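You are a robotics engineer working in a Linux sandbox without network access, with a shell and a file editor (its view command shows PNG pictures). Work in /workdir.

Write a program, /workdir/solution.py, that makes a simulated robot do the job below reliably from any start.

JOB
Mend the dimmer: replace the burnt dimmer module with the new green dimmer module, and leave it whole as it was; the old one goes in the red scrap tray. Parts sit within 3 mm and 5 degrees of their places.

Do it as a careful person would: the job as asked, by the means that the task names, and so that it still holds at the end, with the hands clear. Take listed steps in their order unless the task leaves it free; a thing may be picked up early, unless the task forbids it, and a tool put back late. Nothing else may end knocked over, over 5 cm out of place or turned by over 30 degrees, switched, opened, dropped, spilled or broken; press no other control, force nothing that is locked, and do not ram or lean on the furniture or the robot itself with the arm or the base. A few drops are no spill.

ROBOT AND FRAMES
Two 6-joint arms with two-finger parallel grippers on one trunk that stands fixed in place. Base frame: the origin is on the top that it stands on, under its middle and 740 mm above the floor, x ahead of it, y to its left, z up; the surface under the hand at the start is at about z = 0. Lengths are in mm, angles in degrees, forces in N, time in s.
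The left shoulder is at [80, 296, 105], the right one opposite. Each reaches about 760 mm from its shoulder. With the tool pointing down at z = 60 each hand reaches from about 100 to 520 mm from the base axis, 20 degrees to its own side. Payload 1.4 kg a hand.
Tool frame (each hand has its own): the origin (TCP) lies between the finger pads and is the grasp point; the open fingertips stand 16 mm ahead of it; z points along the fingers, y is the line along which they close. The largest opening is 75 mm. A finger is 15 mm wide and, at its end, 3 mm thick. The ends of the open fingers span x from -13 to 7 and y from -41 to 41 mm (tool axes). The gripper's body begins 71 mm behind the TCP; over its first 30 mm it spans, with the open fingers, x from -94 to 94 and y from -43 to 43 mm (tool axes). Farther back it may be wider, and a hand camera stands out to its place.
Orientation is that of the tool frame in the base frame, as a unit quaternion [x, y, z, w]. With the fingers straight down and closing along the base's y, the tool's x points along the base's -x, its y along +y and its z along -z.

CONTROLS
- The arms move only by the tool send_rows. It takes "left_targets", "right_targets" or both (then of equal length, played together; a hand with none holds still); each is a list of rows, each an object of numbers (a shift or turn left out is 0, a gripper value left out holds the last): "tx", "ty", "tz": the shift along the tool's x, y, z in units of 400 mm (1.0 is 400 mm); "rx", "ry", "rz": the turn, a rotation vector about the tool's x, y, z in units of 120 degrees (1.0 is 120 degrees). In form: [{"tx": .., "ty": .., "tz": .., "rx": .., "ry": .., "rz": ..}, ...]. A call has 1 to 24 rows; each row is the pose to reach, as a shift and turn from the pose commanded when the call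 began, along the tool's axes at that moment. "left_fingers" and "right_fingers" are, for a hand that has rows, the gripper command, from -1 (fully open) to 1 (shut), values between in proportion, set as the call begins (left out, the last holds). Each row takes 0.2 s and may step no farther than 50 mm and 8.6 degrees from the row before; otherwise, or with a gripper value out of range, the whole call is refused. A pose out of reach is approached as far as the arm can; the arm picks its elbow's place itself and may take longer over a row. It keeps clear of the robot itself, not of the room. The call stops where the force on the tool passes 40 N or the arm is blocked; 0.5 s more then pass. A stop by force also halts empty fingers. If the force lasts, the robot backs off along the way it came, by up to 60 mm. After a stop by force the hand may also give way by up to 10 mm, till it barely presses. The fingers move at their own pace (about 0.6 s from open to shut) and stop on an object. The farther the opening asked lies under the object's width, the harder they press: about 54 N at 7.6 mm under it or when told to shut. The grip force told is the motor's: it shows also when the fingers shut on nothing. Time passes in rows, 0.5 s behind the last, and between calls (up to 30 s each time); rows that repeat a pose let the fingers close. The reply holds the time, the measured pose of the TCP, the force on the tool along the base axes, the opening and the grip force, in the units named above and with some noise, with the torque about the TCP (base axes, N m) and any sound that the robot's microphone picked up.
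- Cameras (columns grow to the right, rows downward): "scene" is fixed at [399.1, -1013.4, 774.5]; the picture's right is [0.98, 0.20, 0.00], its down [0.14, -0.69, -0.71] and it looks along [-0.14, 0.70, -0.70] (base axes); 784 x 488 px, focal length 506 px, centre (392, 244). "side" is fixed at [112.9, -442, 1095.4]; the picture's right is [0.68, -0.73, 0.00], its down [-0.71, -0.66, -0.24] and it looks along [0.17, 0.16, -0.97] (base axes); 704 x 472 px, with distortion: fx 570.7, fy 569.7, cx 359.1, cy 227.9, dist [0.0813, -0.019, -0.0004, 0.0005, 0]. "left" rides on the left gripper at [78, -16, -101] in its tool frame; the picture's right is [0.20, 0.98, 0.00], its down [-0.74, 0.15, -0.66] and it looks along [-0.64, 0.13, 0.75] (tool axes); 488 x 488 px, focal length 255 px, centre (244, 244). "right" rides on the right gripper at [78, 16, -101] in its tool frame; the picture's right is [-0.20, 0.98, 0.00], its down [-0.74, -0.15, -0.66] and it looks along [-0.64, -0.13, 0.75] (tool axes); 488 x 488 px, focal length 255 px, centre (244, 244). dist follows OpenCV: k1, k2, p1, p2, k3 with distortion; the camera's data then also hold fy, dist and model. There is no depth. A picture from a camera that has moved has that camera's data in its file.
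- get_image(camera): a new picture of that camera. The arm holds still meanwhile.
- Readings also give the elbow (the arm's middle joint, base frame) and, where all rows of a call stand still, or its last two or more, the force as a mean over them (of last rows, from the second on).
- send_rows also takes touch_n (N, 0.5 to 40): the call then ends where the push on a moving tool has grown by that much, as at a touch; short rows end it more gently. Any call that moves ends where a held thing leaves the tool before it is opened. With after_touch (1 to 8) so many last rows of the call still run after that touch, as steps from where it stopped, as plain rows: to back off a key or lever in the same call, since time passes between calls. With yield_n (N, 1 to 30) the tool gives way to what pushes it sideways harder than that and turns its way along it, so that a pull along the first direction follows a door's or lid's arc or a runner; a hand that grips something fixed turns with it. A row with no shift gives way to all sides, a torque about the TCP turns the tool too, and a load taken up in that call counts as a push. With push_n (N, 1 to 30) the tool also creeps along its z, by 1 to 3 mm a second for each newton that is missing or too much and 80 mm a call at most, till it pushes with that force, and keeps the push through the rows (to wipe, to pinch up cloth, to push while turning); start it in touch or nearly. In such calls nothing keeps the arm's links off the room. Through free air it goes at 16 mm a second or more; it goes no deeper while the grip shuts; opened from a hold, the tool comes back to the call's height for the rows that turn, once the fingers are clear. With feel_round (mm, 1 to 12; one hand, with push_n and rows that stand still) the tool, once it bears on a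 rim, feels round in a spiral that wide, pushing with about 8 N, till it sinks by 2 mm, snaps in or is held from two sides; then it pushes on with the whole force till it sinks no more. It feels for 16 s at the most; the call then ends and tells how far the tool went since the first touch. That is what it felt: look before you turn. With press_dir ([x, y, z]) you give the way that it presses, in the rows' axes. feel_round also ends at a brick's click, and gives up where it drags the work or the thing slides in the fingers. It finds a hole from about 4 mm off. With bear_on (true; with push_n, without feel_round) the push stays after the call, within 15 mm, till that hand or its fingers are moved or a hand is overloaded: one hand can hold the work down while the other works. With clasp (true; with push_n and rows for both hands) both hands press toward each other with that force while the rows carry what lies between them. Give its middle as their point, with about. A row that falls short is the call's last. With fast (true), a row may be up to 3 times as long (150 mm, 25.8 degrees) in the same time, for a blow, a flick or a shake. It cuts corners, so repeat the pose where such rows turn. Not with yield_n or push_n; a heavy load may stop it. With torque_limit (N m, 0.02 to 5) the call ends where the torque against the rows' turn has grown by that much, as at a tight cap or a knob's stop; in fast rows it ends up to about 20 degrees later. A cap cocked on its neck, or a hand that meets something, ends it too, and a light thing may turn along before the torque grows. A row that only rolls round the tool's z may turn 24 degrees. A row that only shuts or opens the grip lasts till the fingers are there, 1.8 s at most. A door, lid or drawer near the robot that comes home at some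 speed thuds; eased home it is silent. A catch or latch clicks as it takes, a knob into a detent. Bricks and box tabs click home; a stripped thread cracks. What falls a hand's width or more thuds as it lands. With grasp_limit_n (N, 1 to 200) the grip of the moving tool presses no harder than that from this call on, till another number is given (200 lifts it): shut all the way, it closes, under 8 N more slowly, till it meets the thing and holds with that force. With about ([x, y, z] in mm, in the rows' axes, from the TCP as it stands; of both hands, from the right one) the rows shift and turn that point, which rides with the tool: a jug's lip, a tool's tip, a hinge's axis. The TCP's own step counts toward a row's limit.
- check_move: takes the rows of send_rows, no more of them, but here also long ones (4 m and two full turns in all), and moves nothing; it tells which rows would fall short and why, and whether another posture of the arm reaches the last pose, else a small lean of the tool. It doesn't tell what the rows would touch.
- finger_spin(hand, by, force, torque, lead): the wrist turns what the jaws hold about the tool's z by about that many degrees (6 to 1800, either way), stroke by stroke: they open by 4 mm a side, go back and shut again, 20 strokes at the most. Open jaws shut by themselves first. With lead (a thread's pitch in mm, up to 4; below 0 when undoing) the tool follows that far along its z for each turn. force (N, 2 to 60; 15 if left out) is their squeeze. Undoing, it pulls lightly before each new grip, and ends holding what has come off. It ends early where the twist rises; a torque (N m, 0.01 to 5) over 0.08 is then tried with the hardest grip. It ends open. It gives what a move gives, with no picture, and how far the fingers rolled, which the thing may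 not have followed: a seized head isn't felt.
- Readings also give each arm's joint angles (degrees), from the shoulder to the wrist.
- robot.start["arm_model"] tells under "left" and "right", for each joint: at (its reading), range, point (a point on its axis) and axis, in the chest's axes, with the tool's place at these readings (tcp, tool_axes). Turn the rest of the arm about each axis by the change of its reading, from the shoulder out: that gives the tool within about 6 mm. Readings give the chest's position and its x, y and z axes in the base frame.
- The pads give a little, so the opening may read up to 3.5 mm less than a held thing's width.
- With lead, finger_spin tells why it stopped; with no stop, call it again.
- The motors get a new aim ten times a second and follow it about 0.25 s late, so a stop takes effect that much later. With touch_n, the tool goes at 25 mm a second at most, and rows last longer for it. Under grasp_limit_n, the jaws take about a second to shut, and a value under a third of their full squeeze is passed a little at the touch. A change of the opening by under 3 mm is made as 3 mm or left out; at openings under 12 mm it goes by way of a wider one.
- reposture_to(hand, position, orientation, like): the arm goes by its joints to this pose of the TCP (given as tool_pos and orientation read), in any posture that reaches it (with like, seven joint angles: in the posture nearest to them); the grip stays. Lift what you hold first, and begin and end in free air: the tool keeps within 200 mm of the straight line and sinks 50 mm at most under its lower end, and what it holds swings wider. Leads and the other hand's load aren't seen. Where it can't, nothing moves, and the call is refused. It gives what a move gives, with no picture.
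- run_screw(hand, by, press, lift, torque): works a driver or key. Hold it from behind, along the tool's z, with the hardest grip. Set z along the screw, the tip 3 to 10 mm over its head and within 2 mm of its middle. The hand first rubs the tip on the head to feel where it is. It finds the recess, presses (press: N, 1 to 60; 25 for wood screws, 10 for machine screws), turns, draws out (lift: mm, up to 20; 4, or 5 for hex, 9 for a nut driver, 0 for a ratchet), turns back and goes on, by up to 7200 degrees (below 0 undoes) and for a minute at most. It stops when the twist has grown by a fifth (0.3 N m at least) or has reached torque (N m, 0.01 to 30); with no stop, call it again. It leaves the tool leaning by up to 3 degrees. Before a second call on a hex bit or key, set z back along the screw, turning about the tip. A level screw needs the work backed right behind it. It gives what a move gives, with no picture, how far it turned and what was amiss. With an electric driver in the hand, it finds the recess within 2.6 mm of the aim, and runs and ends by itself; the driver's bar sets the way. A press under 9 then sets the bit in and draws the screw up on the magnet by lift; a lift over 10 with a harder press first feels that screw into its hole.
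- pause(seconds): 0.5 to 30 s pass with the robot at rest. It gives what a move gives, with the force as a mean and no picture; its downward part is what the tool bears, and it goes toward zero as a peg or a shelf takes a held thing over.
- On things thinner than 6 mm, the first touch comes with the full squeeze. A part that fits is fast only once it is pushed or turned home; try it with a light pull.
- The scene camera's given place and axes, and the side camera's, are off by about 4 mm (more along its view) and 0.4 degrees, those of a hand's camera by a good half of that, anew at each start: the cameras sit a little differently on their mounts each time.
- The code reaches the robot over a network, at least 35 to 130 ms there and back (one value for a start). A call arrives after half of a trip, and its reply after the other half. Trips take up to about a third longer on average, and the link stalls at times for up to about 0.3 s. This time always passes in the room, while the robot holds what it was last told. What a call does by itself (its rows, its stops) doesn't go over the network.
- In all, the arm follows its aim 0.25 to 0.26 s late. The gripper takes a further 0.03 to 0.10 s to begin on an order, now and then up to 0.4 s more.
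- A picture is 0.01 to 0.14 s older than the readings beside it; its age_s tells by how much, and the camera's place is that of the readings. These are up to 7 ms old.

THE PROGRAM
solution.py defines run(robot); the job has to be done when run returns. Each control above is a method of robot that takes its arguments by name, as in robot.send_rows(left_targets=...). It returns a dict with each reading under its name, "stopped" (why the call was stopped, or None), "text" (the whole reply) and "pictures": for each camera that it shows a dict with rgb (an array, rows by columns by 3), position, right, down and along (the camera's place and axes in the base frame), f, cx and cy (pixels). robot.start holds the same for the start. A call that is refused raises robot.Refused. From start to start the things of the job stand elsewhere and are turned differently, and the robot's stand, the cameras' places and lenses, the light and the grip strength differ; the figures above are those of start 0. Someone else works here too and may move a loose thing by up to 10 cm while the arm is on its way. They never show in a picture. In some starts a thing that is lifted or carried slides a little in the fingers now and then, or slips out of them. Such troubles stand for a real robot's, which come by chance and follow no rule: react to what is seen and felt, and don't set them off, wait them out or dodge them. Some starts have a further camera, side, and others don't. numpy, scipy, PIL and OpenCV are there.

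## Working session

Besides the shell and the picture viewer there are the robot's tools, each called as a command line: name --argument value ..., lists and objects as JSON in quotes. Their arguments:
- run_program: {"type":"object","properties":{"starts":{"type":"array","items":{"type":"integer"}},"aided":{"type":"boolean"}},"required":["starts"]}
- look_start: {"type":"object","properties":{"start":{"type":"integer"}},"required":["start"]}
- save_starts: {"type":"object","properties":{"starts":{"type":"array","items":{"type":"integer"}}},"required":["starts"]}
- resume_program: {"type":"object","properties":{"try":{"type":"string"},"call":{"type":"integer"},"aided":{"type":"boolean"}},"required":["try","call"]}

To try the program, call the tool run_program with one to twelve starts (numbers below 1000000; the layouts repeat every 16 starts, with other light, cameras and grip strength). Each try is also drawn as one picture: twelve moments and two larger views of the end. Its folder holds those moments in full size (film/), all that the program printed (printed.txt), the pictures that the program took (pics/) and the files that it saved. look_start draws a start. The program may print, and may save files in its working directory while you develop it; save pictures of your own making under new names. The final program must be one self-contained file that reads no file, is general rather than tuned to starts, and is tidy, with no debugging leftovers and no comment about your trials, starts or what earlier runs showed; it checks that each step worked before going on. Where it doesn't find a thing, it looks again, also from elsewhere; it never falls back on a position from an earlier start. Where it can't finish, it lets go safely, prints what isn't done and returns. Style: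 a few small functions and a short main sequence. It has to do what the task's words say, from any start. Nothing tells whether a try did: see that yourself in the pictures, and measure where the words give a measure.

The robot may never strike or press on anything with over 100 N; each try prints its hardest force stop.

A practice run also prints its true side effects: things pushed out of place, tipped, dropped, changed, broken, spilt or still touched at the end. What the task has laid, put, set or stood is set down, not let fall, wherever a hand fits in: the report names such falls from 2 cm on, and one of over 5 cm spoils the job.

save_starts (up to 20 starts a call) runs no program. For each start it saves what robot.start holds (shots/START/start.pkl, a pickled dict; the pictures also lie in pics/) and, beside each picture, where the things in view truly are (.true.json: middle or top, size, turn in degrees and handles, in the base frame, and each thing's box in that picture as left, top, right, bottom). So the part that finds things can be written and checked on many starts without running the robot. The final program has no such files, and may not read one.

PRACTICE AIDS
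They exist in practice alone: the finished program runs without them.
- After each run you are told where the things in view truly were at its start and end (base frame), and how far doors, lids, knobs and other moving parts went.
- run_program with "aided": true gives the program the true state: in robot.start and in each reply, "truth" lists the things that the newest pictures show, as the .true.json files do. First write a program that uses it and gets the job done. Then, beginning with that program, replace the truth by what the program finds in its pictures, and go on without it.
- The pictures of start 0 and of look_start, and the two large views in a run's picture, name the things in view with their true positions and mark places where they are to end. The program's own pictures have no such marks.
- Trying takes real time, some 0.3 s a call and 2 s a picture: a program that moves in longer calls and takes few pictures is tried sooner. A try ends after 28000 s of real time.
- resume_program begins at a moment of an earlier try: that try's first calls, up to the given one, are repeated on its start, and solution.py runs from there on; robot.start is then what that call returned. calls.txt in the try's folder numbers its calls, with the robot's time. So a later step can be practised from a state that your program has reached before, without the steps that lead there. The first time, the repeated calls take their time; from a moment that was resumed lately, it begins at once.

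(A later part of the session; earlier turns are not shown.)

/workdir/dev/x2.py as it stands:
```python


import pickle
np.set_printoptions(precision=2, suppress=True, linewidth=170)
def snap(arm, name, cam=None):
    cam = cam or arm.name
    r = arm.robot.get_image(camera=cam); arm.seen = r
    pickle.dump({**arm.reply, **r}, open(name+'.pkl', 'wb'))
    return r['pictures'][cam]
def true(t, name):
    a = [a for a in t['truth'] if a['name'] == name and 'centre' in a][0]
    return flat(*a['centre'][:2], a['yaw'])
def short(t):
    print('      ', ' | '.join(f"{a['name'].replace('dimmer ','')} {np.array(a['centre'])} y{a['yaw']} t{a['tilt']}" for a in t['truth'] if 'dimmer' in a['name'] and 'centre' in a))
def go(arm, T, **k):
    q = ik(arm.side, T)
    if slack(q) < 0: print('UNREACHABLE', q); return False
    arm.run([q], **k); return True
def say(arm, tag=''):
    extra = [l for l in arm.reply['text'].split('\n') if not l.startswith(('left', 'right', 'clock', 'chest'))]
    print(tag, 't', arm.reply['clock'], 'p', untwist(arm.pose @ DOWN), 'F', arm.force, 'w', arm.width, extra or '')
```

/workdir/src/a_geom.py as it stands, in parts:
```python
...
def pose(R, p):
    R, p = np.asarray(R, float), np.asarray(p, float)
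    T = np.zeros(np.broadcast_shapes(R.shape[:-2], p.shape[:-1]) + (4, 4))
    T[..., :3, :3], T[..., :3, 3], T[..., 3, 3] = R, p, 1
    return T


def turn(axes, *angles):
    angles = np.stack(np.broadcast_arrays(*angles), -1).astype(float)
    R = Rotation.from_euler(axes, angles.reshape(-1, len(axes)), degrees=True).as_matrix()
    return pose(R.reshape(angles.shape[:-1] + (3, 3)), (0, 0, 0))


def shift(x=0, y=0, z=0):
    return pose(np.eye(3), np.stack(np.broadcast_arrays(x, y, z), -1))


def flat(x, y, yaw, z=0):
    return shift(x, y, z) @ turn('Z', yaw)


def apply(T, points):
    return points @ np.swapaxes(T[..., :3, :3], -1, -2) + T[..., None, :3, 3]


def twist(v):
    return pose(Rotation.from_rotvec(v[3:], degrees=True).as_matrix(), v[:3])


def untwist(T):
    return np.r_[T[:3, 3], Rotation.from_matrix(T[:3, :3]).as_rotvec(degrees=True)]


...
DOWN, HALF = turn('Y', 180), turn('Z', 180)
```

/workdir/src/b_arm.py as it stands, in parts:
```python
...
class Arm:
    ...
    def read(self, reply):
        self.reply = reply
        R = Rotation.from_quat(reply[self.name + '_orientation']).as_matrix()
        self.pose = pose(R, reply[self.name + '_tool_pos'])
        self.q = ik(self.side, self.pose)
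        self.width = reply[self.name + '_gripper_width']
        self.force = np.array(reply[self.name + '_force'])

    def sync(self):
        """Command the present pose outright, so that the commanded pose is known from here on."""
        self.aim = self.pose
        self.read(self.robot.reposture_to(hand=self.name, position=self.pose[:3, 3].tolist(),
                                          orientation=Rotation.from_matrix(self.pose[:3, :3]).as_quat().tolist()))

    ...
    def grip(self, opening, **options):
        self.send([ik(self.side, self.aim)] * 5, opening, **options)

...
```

View /workdir/v/m.png

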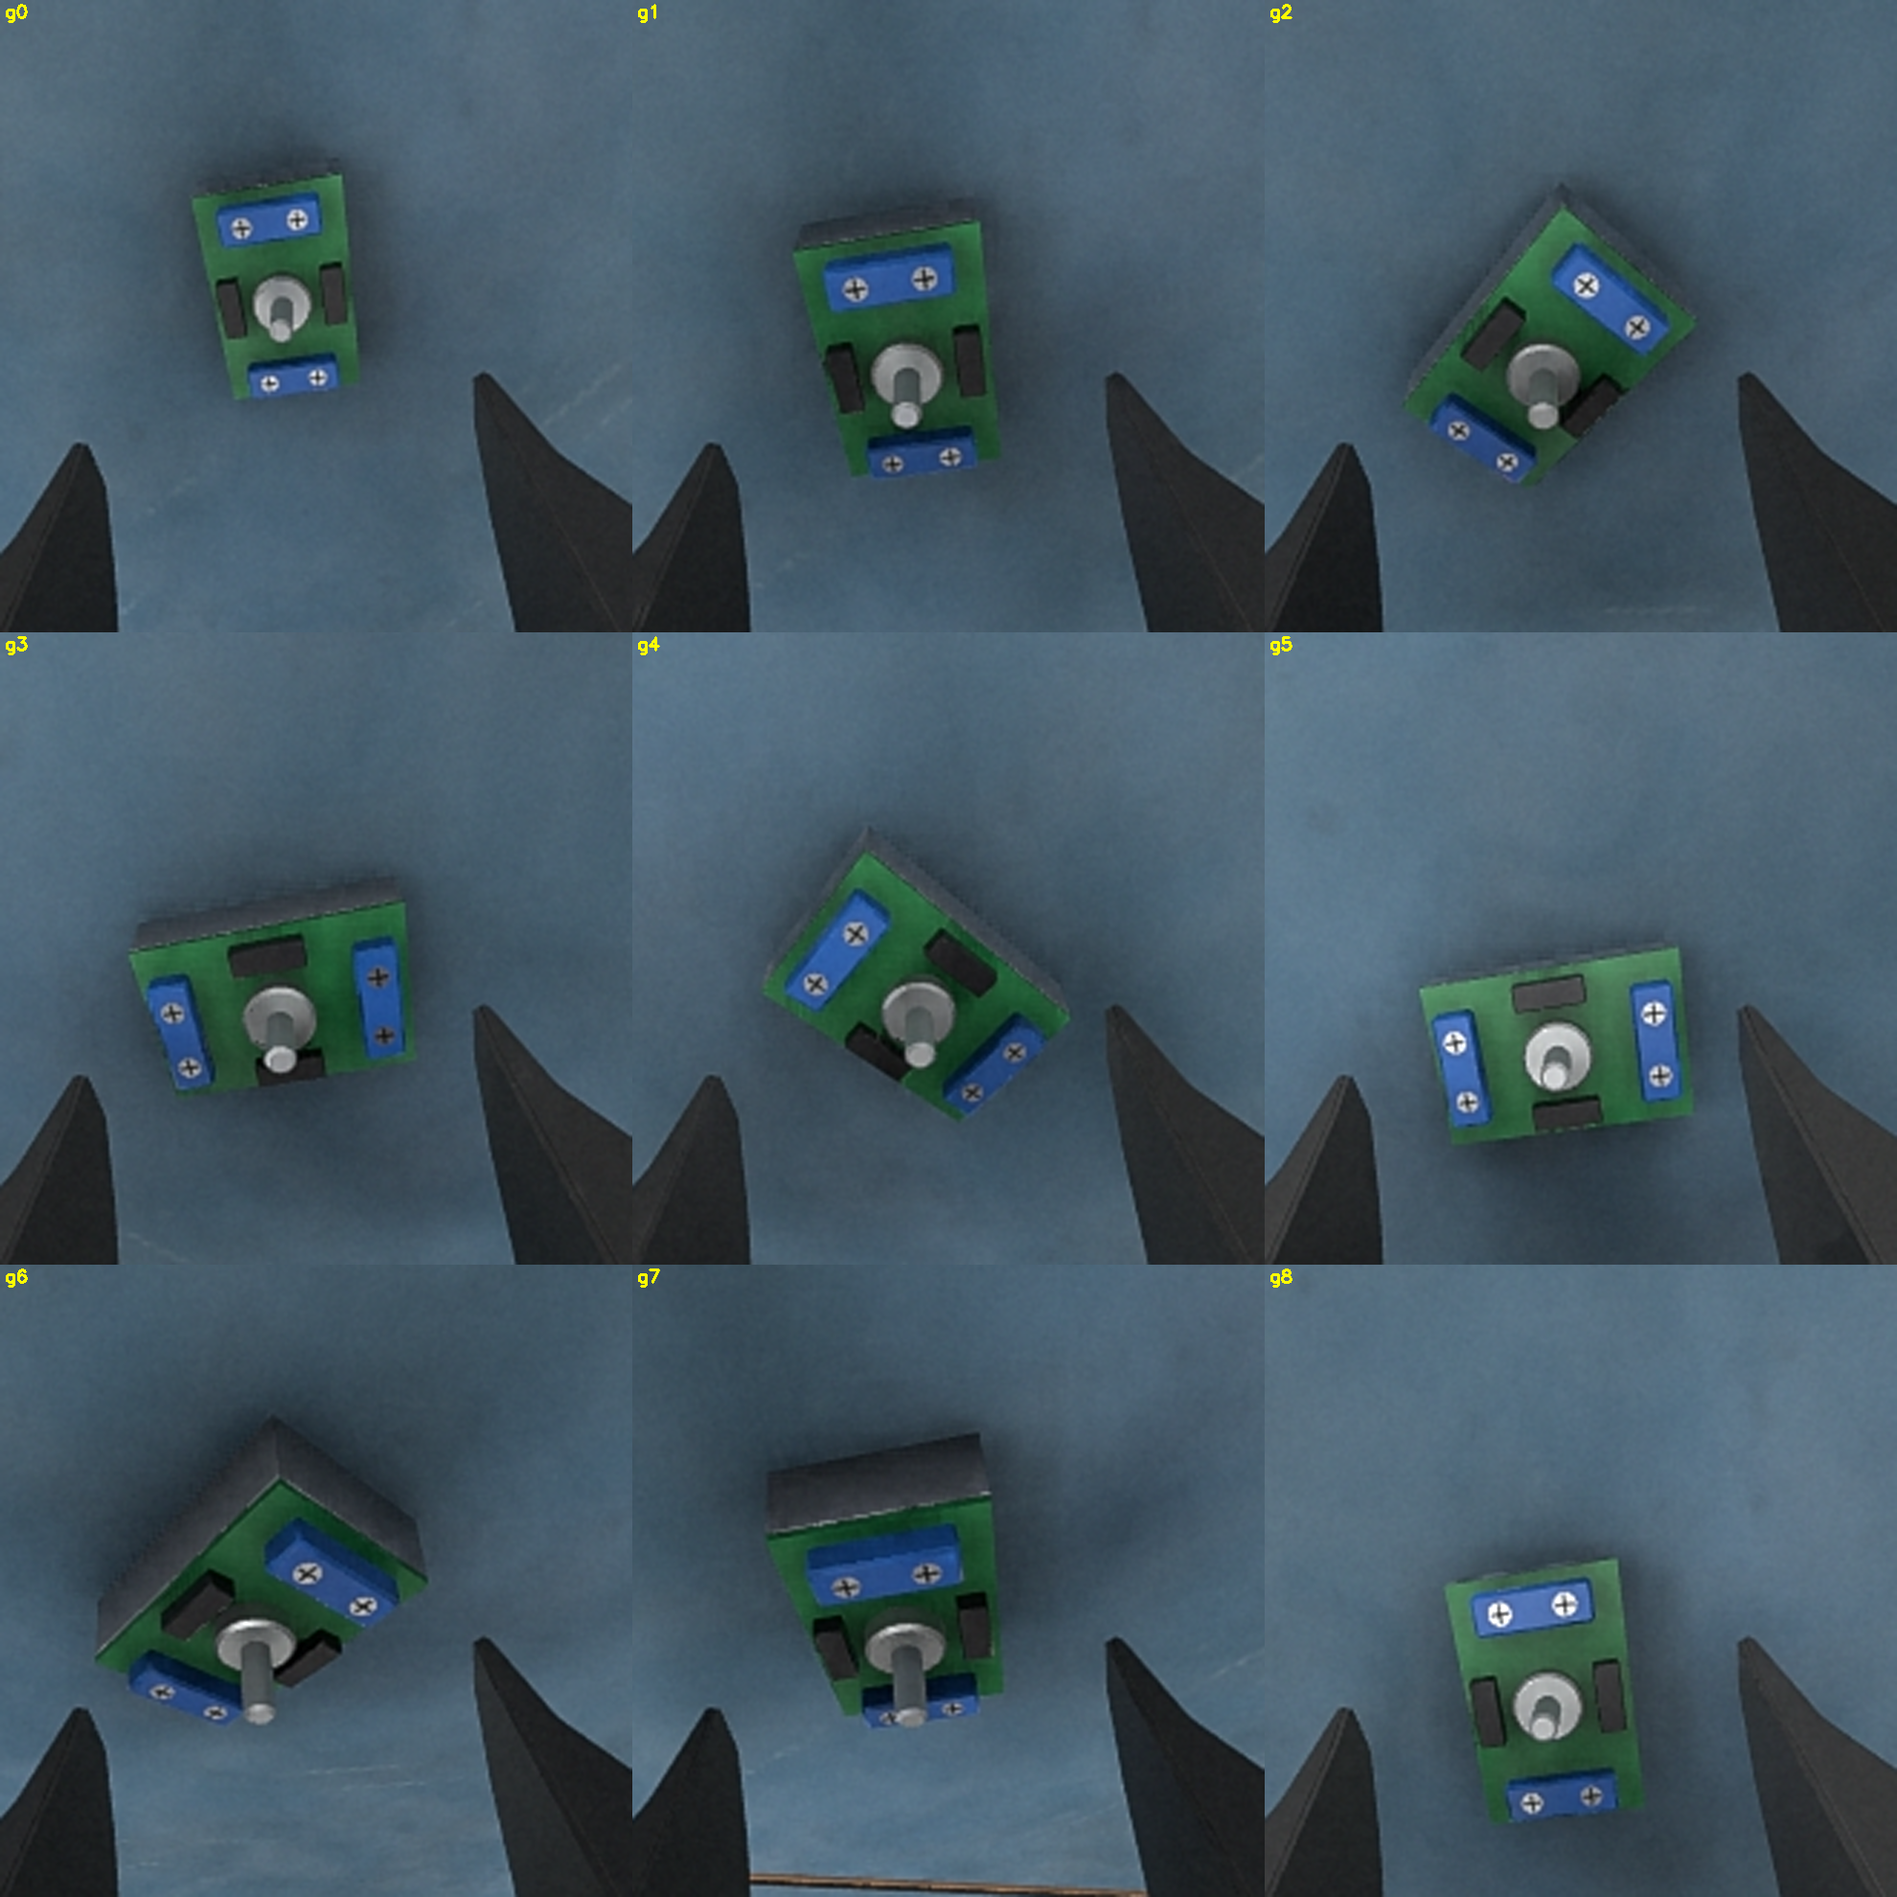

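```bash
cd /workdir; cat > src/c_edges.py <<'EOF'


# ---------------------------------------------------------------- fitting a part's edges to a picture

BRIGHT, COOL, WARM = np.array([.5, .35, .15]), np.array([0, .2, .8]), np.array([1, 0, -.8])
TAN, GREEN, BLUE = np.array([.7, .3, -1]), np.array([-.3, 1, -.7]), np.array([-.3, -.6, .9])
WHITE = np.array([1., 0, 0])


def line(a, b, out, tint):
    """Edge points as rows: place, way along, way out, and the tint that is stronger inside."""
    a, b = np.array(a, float), np.array(b, float)
    count = max(2, int(norm(b - a) / 2 + .37))
    places = a + ((np.arange(count) + .5) / count)[:, None] * (b - a)
    return np.c_[places, np.tile(np.r_[(b - a) / norm(b - a), out, tint], (count, 1))]


def rect(a, b, z, tint, x=0, y=0, corner=1.5):
    return np.vstack([line((x + corner - a, y + s * b, z), (x + a - corner, y + s * b, z), (0, s, 0), tint) for s in (-1, 1)]
                     + [line((x + s * a, y + corner - b, z), (x + s * a, y + b - corner, z), (s, 0, 0), tint) for s in (-1, 1)])


def ring(r, z, tint, x=0, y=0):
    angle = np.linspace(0, 2 * np.pi, max(10, int(3 * r + .37)), endpoint=False)
    out = np.c_[np.cos(angle), np.sin(angle), 0 * angle]
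    return np.c_[out * r + (x, y, z), np.cross((0, 0, 1), out), out, np.tile(tint, (len(out), 1))]


def block(a, b, low, high, x=0, y=0):
    return np.c_[np.r_[np.eye(3), -np.eye(3)], [a + x, b + y, high, a - x, b - y, -low]]


def drum(r, low, high):
    angle = np.arange(16) * np.pi / 8
    return np.r_[np.c_[np.cos(angle), np.sin(angle), 0 * angle, 0 * angle + .98 * r], [[0, 0, 1, high], [0, 0, -1, -low]]]


def hidden(points, eye, solids):
    """Which points lie behind one of these convex solids (rows: a face's normal and distance)."""
    behind = np.zeros(len(points), bool)
    for solid in solids:
        outside, rate = points @ solid[:, :3].T - solid[:, 3] + .3, (eye - points) @ solid[:, :3].T + 1e-9
        behind |= np.where(rate < 0, -outside / rate, 0).max(1).clip(0) < np.where(rate > 0, -outside / rate, 1).min(1)
    return behind


def camera_pose(picture):
    axes = np.c_[picture['right'], picture['down'], picture['along']]
    return pose(Rotation.from_matrix(axes).as_matrix(), picture['position'])


def project(picture, points):
    """Pixels of points given in the camera's own frame."""
    xy = points[..., :2] / points[..., 2:].clip(1)
    if 'dist' in picture:
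        k1, k2 = picture['dist'][:2]
        r2 = (xy ** 2).sum(-1, keepdims=True).clip(0, 1.5)
        xy = xy * (1 + k1 * r2 + k2 * r2 ** 2)
    return xy * (picture['f'], picture.get('fy', picture['f'])) + (picture['cx'] - .5, picture['cy'] - .5)


def find_edges(picture, image, edges, T, reach):
    """For each edge point: the nearest such edge in the picture, its normal there, and a weight."""
    at, along, out = (project(picture, apply(T, edges[:, :3] + d)) for d in (0, .1 * edges[:, 3:6], .1 * edges[:, 6:9]))
    normal = (along - at)[:, ::-1] * (-1, 1)
    normal *= (np.where((normal * (out - at)).sum(1) < 0, -1, 1) / norm(normal, axis=1))[:, None]
    steps = np.arange(-reach - 1, reach + 1.1, .5)
    grid = (at[:, None] + steps[:, None] * normal[:, None]).astype('f4')
    tint = (cv2.remap(image, grid, None, cv2.INTER_CUBIC, borderMode=cv2.BORDER_REPLICATE) * edges[:, None, 9:]).sum(2)
    drop, steps = tint[:, :-4] - tint[:, 4:], steps[2:-2]
    a, b, c = drop[:, :-2], drop[:, 1:-1], drop[:, 2:]
    peaks = (b >= a) * (b > c) * b.clip(0)
    best = np.arange(len(at)), (peaks * np.exp(-.5 * (steps[1:-1] / reach) ** 2)).argmax(1)
    offset = steps[1:-1][best[1]] + .25 * (a - c)[best] / np.minimum((a - 2 * b + c)[best], -1e-6)
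    weight = (peaks[best] / 20).clip(0, 1) * (peaks[best] > 5)
    return at + normal * offset.clip(-reach, reach)[:, None], normal, weight


def in_view(picture, edges, solids, T):
    pixels = project(picture, apply(T, edges[:, :3]))
    clear = cv2.remap(picture['clear'], pixels[None].astype('f4'), None, cv2.INTER_NEAREST)[0] > 0
    return clear & ~hidden(edges[:, :3], inv(T)[:3, 3], solids)


def fit(picture, edges, solids, guess, reaches=(6, 5, 4, 3, 2, 2), doubt=(10, 10, 10, 3, 3, 3)):
    """The part's pose near the guess, and the share of its edges that the picture bears out."""
    image = cv2.GaussianBlur(picture['rgb'].astype('f4'), (0, 0), .6)
    camera = camera_pose(picture)
    T = start = inv(camera) @ guess
    prior = np.diag(1 / np.array(doubt, float) ** 2)
    probes = np.array([twist(v) for v in np.r_[np.zeros((1, 6)), np.eye(6) * 1e-3]])
    for reach in reaches:
        seen = edges[in_view(picture, edges, solids, T)]
        if len(seen) < 15:
            return guess, 0
        found, normal, weight = find_edges(picture, image, seen, T, reach)
        for narrow in (3, 6, 9, 12):
            miss = ((project(picture, apply(T @ probes, seen[:, :3])) - found) * normal).sum(-1)
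            slope, miss = (miss[1:] - miss[0]) / 1e-3, miss[0]
            trust = weight / (1 + (miss / max(.4, reach / narrow)) ** 2) ** 2
            T = T @ twist(-np.linalg.solve((slope * trust) @ slope.T + prior,
                                           slope @ (trust * miss) + prior @ untwist(inv(start) @ T)))
    return camera @ T, np.mean((weight > 0) & (abs(miss) < 1))
EOF
cat > dev/ba.py <<'EOF'
import pickle,sys
for f in ('a_geom','b_arm','c_edges'): exec(open(f'/workdir/src/{f}.py').read())
np.set_printoptions(precision=2, suppress=True, linewidth=170)
def load(f):
    d=pickle.load(open(f'/workdir/runs/{f}.pkl','rb')); h,p=list(d['pictures'].items())[0]
    m=(cv2.GaussianBlur(p['rgb'],(0,0),1).max(2)*0+1).astype('u1'); m[:5]=m[-5:]=0; m[:,:5]=m[:,-5:]=0; p['clear']=m
    return d,h,p
def true(t, name):
    a = [a for a in t['truth'] if a['name'] == name and 'centre' in a][0]
    return flat(*a['centre'][:2], a['yaw'], a['foot_top_z'][0])
def multi(p,E,S,W,span=20,st=5,turns=(-4,0,4)):
    best=(None,-1)
    for x in np.arange(-span,span+1,st):
        for y in np.arange(-span,span+1,st):
            for a in turns:
                r=fit(p,E,S,W@flat(x,y,a),reaches=(6,3))
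                if r[1]>best[1]: best=r
    return fit(p,E,S,best[0],doubt=(30,30,30,10,10,10))
def draw(p,E,S,W,sc=5,size=None):
    T=inv(camera_pose(p))@W; V=E[in_view(p,E,S,T)]; uv=project(p,apply(T,V[:,:3]))
    img=cv2.GaussianBlur(p['rgb'].astype('f4'),(0,0),.6); f,n,w=find_edges(p,img,V,T,2); e=((f-uv)*n).sum(1)
    lo=np.maximum(uv.min(0)-10,0).astype(int); hi=(uv.max(0)+10).astype(int)
    im=np.ascontiguousarray(p['rgb'][lo[1]:hi[1],lo[0]:hi[0],::-1])
    if size: sc=size/max(im.shape[:2])
    im=cv2.resize(im,None,fx=sc,fy=sc,interpolation=cv2.INTER_CUBIC)
    for q,a,b in zip(uv,e,w):
        cv2.circle(im,tuple(np.int32((q-lo+.5)*sc)),2,(0,255,0) if b>0 and abs(a)<.4 else (0,255,255) if b>0 and abs(a)<1 else (0,0,255),-1)
    if size: im=cv2.copyMakeBorder(im,0,max(0,size-im.shape[0]),0,max(0,size-im.shape[1]),0)[:size,:size]
    return im
def sheet(ims,cols,out='/workdir/v/m.png'):
    ims=list(ims)
    while len(ims)%cols: ims.append(np.zeros_like(ims[0]))
    cv2.imwrite(out,np.vstack([np.hstack(ims[i:i+cols]) for i in range(0,len(ims),cols)]))
def bundle(views,P,rounds=(3,3,2,2,2,2)):
    """views: [picture, model function, world pose]"""
    keys=list(P); x=np.array([P[k] for k in keys],float); x0=x.copy(); n=len(x)
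    for reach in rounds:
        N=n+6*len(views); H=np.zeros((N,N)); g=np.zeros(N); tot=[]
        for i,(p,model,W) in enumerate(views):
            E,S=model(**dict(zip(keys,x))); T=inv(camera_pose(p))@W; m=in_view(p,E,S,T)
            f,nr,w=find_edges(p,cv2.GaussianBlur(p['rgb'].astype('f4'),(0,0),.6),E[m],T,reach)
            res=lambda E,T:((project(p,apply(T,E[m,:3]))-f)*nr).sum(1)
            e=res(E,T); J=np.zeros((len(e),N))
            for k in range(n): J[:,k]=(res(model(**dict(zip(keys,x+1e-5*np.eye(n)[k])))[0],T)-e)/1e-5
            for k in range(6): J[:,n+6*i+k]=(res(E,T@twist(np.eye(6)[k]*1e-4))-e)/1e-4
            w=w/(1+(e/(reach/3.5))**2)**2; H+=J.T@(J*w[:,None]); g+=J.T@(w*e); tot.append(np.median(abs(e)))
        H[:n,:n]+=np.eye(n)*.1; g[:n]+=.1*(x-x0); d=-np.linalg.solve(H+np.eye(N)*1e-4,g); x+=d[:n]
        for i,v in enumerate(views): v[2]=v[2]@twist(d[n+6*i:n+6*i+6])
    print('res',np.array(tot)); sd=np.sqrt(np.diag(inv(H+np.eye(N)*1e-4)))[:n]*.3
    print({k:(round(a,2),round(b,2)) for k,a,b in zip(keys,x.tolist(),sd.tolist())})
    return dict(zip(keys,x))
EOF
cat > dev/t7.py <<'EOF'
exec(open('dev/ba.py').read())
def module(zb,tx,ta,tb,zt,sx,sy,sr,zs,cy,ca,cb,zc,rd,zd,rs,**k):
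    E=[rect(29,19,zb,GREEN),ring(rd,zd,WHITE),ring(rs,39,WHITE),rect(29,19,0,-COOL)]; S=[block(29,19,0,zb),drum(rd,zb,zd),drum(3,zd,39)]
    for s in (-1,1):
        E+=[rect(ta,tb,zt,BLUE,s*tx,0,1),rect(ta,tb,zb,BLUE,s*tx,0,1),rect(ca,cb,zc,-GREEN,0,s*cy,1),rect(ca,cb,zb,-GREEN,0,s*cy,1)]+[ring(sr,zs,WHITE,s*sx,t*sy) for t in (-1,1)]
        S+=[block(ta,tb,zb,zt,s*tx),block(ca,cb,zb,zc,0,s*cy)]
    return np.vstack(E),S
P=dict(zb=16,tx=22,ta=4,tb=13,zt=22,sx=22,sy=7,sr=2.5,zs=22,cy=14,ca=8,cb=2.7,zc=20,rd=7.5,zd=22,rs=2.8)
views=[]
for i in range(9):
    d,h,p=load(f'014_start12/g{i}'); E,S=module(**P)
    W,q=multi(p,E,S,true(d,'green dimmer module'),15); print(q,untwist(inv(true(d,'green dimmer module'))@W)); views.append([p,module,W])
P=bundle(views,P,(3,3,3,2,2,2,2,2,2))
sheet([draw(p,*module(**P),W,size=600) for p,_,W in views],3)
EOF
time python dev/t7.py
```

```text
0.8067484662576687 [ 3.35  1.23  0.28  0.6  -0.79 -1.84]
0.853035143769968 [ 3.57  0.65 -0.46  0.82 -0.51 -1.76]
0.6355421686746988 [ 0.07  0.91 -0.52  0.27  0.34 -1.39]
0.7360248447204969 [-1.06 -0.48 -0.41  1.06 -0.56 -1.66]
0.6385542168674698 [-0.22 -2.99 -0.53 -0.46 -0.75 -1.66]
0.8338368580060423 [-2.86 -3.2  -1.5   1.03 -0.84 -1.87]
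0.5664556962025317 [ 2.17  0.69  1.7   1.65  0.43 -0.52]
0.7674418604651163 [ 4.86  1.56  1.03  1.11  0.06 -1.07]
0.7648725212464589 [ 0.52 -0.8   0.2   0.28 -0.47 -2.2 ]
res [0.22 0.2  0.35 0.29 0.36 0.26 0.53 0.29 0.24]
{'zb': (16.86, 0.07), 'tx': (21.74, 0.02), 'ta': (4.34, 0.01), 'tb': (12.88, 0.02), 'zt': (22.42, 0.07), 'sx': (21.71, 0.02), 'sy': (6.96, 0.02), 'sr': (2.59, 0.01), 'zs': (23.13, 0.07), 'cy': (13.74, 0.02), 'ca': (7.83, 0.03), 'cb': (2.82, 0.02), 'zc': (20.37, 0.1), 'rd': (7.7, 0.02), 'zd': (21.54, 0.08), 'rs': (2.37, 0.04)}
real	0m14.515s
user	0m15.454s
sys	0m1.840s
```

View /workdir/v/m.png

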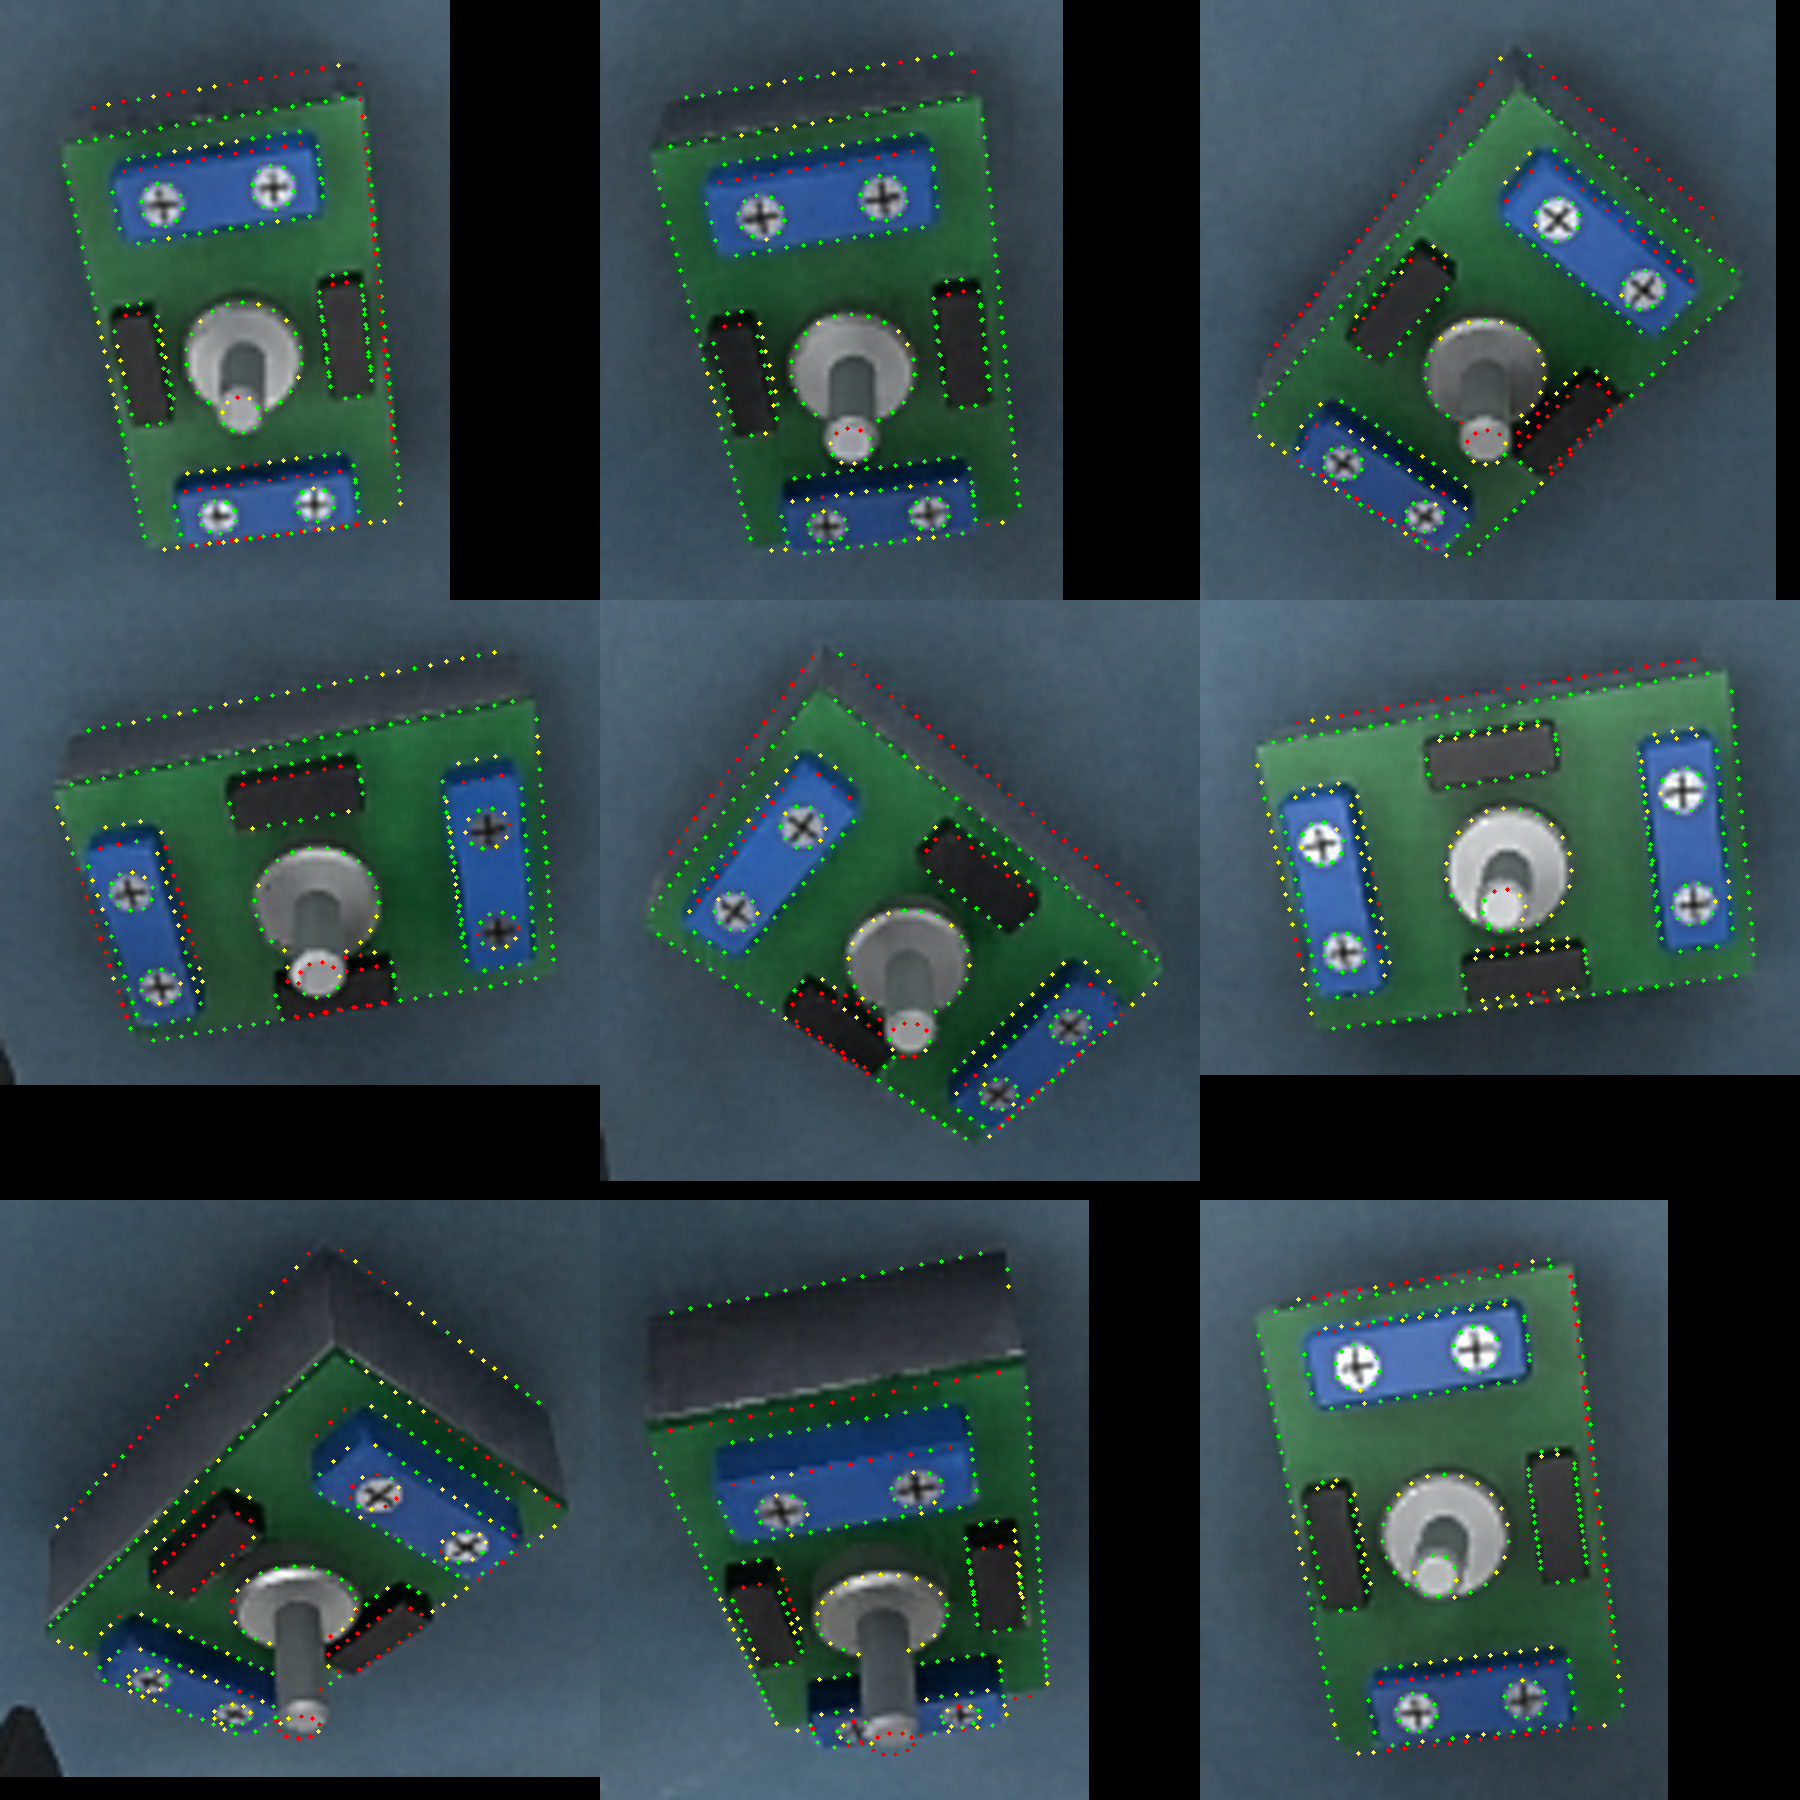

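```bash
cd /workdir; cat > dev/e10.py <<'EOF'
def run(robot):
    R = Arm(robot, 'right'); L = Arm(robot, 'left'); R.sync(); L.sync(); say(L); say(R)
    D = flat(313, -82, -32)
    for z in (10, 30, 60): go(L, shift(-z/3, z/2, z/2) @ L.pose)
    go(L, flat(250, 250, 0, 120) @ DOWN)
    go(R, shift(z=70) @ R.pose); say(R)
    go(R, flat(230, -330, -32, 100) @ DOWN)
    go(R, flat(230, -330, -32, 40) @ DOWN, pace=15); go(R, flat(230, -330, -32, 26) @ DOWN, pace=5); say(R); R.grip(75); go(R, flat(230, -330, -32, 100) @ DOWN); snap(R, 'b0'); short(R.seen)
    i = 0
    for yaw, tilt, z, x in ((0, 0, 70, 0), (50, 0, 70, 0), (90, 0, 70, 0), (140, 0, 70, 0), (180, 0, 70, 0), (90, 20, 80, 20), (90, -25, 70, 0), (140, -25, 70, 0), (0, -25, 70, 0), (40, -25, 70, 0)):
        if go(R, D @ flat(0, 0, yaw, z) @ turn('Y', tilt) @ shift(-x) @ DOWN): snap(R, f'o{i}')
        i += 1
    short(R.seen)
EOF
cat src/a_geom.py src/b_arm.py dev/x2.py dev/e10.py > solution.py; sed -n 110,125p runs/012_start12/calls.txt
```

```text
110 100.6 s get_image
111 100.8 s get_image
112 101.8 s send_rows
113 102.0 s get_image
114 102.2 s get_image
115 103.2 s send_rows
116 103.4 s get_image
117 103.5 s get_image
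```

resume_program --try "012_start12" --call 115 --aided true

```text
start 12: the program ran to its end; ended at 151 s after 31 calls; force stops 0; side effects: none; picture: runs/015_start12/film.png
truly, at the start (base frame, mm): dimmer base middle [313.0, -82.0, 6.0], turned -32.0 degrees; green dimmer module middle [258.0, -452.0, 20.0], turned -61.0 degrees; dimmer cover middle [313.0, -82.0, 21.0], turned -32.0 degrees; dimmer knob middle [313.0, -82.0, 43.0], turned -32.0 degrees; red scrap tray top [344.0, 306.0, 4.0], turned -51.0 degrees; scrap tray middle [344.0, 306.0, 15.0], turned -51.0 degrees; masking tape middle [698.0, 290.0, 13.0], turned -6.0 degrees; leaflet middle [591.0, -30.0, 133.0], turned -104.0 degrees; bench bin middle [718.0, 470.0, 30.0], turned -92.0 degrees; bench bin middle [718.0, -530.0, 30.0], turned -88.0 degrees
truly, at the end (base frame, mm): dimmer base middle [314.0, -79.0, 6.0], turned -32.0 degrees; green dimmer module middle [258.0, -452.0, 20.0], turned -61.0 degrees; dimmer cover middle [243.0, -155.0, 13.0], turned -51.0 degrees; dimmer knob middle [329.0, -200.0, 9.0], turned -33.0 degrees; burnt dimmer module middle [229.0, -330.0, 20.0], turned -30.0 degrees; red scrap tray top [344.0, 306.0, 4.0], turned -51.0 degrees; scrap tray middle [344.0, 306.0, 15.0], turned -51.0 degrees; leaflet middle [591.0, -30.0, 133.0], turned -104.0 degrees
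 t 105.0 p [ 245.1   -62.7    32.7    37.85  -35.26 -120.32] F [ 0.2 -0.8 -0.5] w 0.0 ['stops so far: 1']
 t 104.1 p [ 346.7  -102.7    85.      1.28    0.35  -33.82] F [ 0.  -0.2  0.4] w 37.2 ['stops so far: 1']
 t 114.6 p [ 346.7  -103.9   154.6     1.51    0.23  -33.82] F [-2.5 -1.1 -3.1] w 37.2 ['stops so far: 1']
 t 120.5 p [ 231.9  -330.3    28.1    -0.12   -0.35  -32.16] F [ 0.3  0.8 -0.1] w 37.2 ['stops so far: 1']
       base [314. -79.   6.] y-32.0 t0 | green module [ 258. -452.   20.] y-61.0 t0 | cover [ 243. -155.   13.] y-51.0 t0 | knob [ 329. -200.    9.] y-33.0 t0 | burnt module [ 229. -330.   20.] y-30.0 t0
UNREACHABLE [ 44.04  38.22  68.86  92.38  -4.73 -13.15]
       base [314. -79.   6.] y-32.0 t0 | green module [ 258. -452.   20.] y-61.0 t0 | cover [ 243. -155.   13.] y-51.0 t0 | knob [ 329. -200.    9.] y-33.0 t0 | burnt module [ 229. -330.   20.] y-30.0 t0
```

```bash
cd /workdir; cat > dev/t8.py <<'EOF'
exec(open('dev/ba.py').read())
def base(ze,zp,pa,pb,qa,qb,zf,hx,hr,dx,dr,**k):
    E=[rect(73,29.5,ze,BRIGHT,corner=8),rect(pa,pb,zp,BRIGHT),rect(qa,qb,zp,-BRIGHT),rect(qa,qb,zf,BRIGHT),rect(73,29.5,0,WARM,corner=8),rect(pa,pb,ze,-BRIGHT)]
    S=[block(73,29.5,0,zf-.5)]
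    for s in (-1,1):
        E+=[ring(hr,ze,-BRIGHT,s*hx),ring(dr,zp,-BRIGHT,s*dx)]
        S+=[block((73-qa)/2,29.5,0,ze,s*(73+qa)/2),block((pa-qa)/2,pb,0,zp,s*(pa+qa)/2),block(73,(29.5-qb)/2,0,ze,0,s*(29.5+qb)/2),block(pa,(pb-qb)/2,0,zp,0,s*(pb+qb)/2)]
    return np.vstack(E),S
P=dict(ze=8,zp=12,pa=50,pb=27,qa=29.5,qb=19.5,zf=4.5,hx=63,hr=2,dx=41,dr=3.5)
views=[]
for i in (0,1,2,3,4,6,7,8,9):
    d,h,p=load(f'015_start12/o{i}'); E,S=base(**P)
    W,q=multi(p,E,S,true(d,'dimmer base'),15); print(q,untwist(inv(true(d,'dimmer base'))@W)); views.append([p,base,W])
P=bundle(views,P,(3,3,3,2,2,2,2,2,2))
sheet([draw(p,*base(**P),W,size=600) for p,_,W in views],3)
EOF
time python dev/t8.py
```

```text
0.8385964912280702 [-3.68  5.1  -2.71  1.79  0.97 -0.96]
0.7886435331230284 [-6.93  3.97 -2.68  0.69  2.22 -0.64]
0.9218500797448166 [-8.68  2.79 -3.35  1.9   2.26 -0.84]
0.8028391167192429 [-8.61  0.52 -2.94  0.42  2.12 -1.07]
0.7928802588996764 [-7.58 -0.54 -3.36 -0.01  2.29 -0.85]
0.9248251748251748 [-6.84  6.26 -1.09  1.95  2.67 -0.53]
0.9318936877076412 [-8.46  2.18 -1.46  1.08  2.58 -0.75]
0.7725490196078432 [-2.48  5.24 -2.41  1.93  1.58 -0.58]
0.9310344827586207 [-3.67  6.66 -1.31  1.99  2.21 -0.64]
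res [0.19 0.23 0.13 0.18 0.21 0.13 0.14 0.18 0.12]
{'ze': (7.08, 0.03), 'zp': (11.61, 0.03), 'pa': (49.85, 0.01), 'pb': (26.85, 0.01), 'qa': (29.3, 0.01), 'qb': (19.31, 0.01), 'zf': (3.73, 0.04), 'hx': (63.06, 0.03), 'hr': (2.12, 0.02), 'dx': (38.97, 0.02), 'dr': (3.79, 0.02)}
real	0m16.313s
user	0m16.330s
sys	0m1.725s
```

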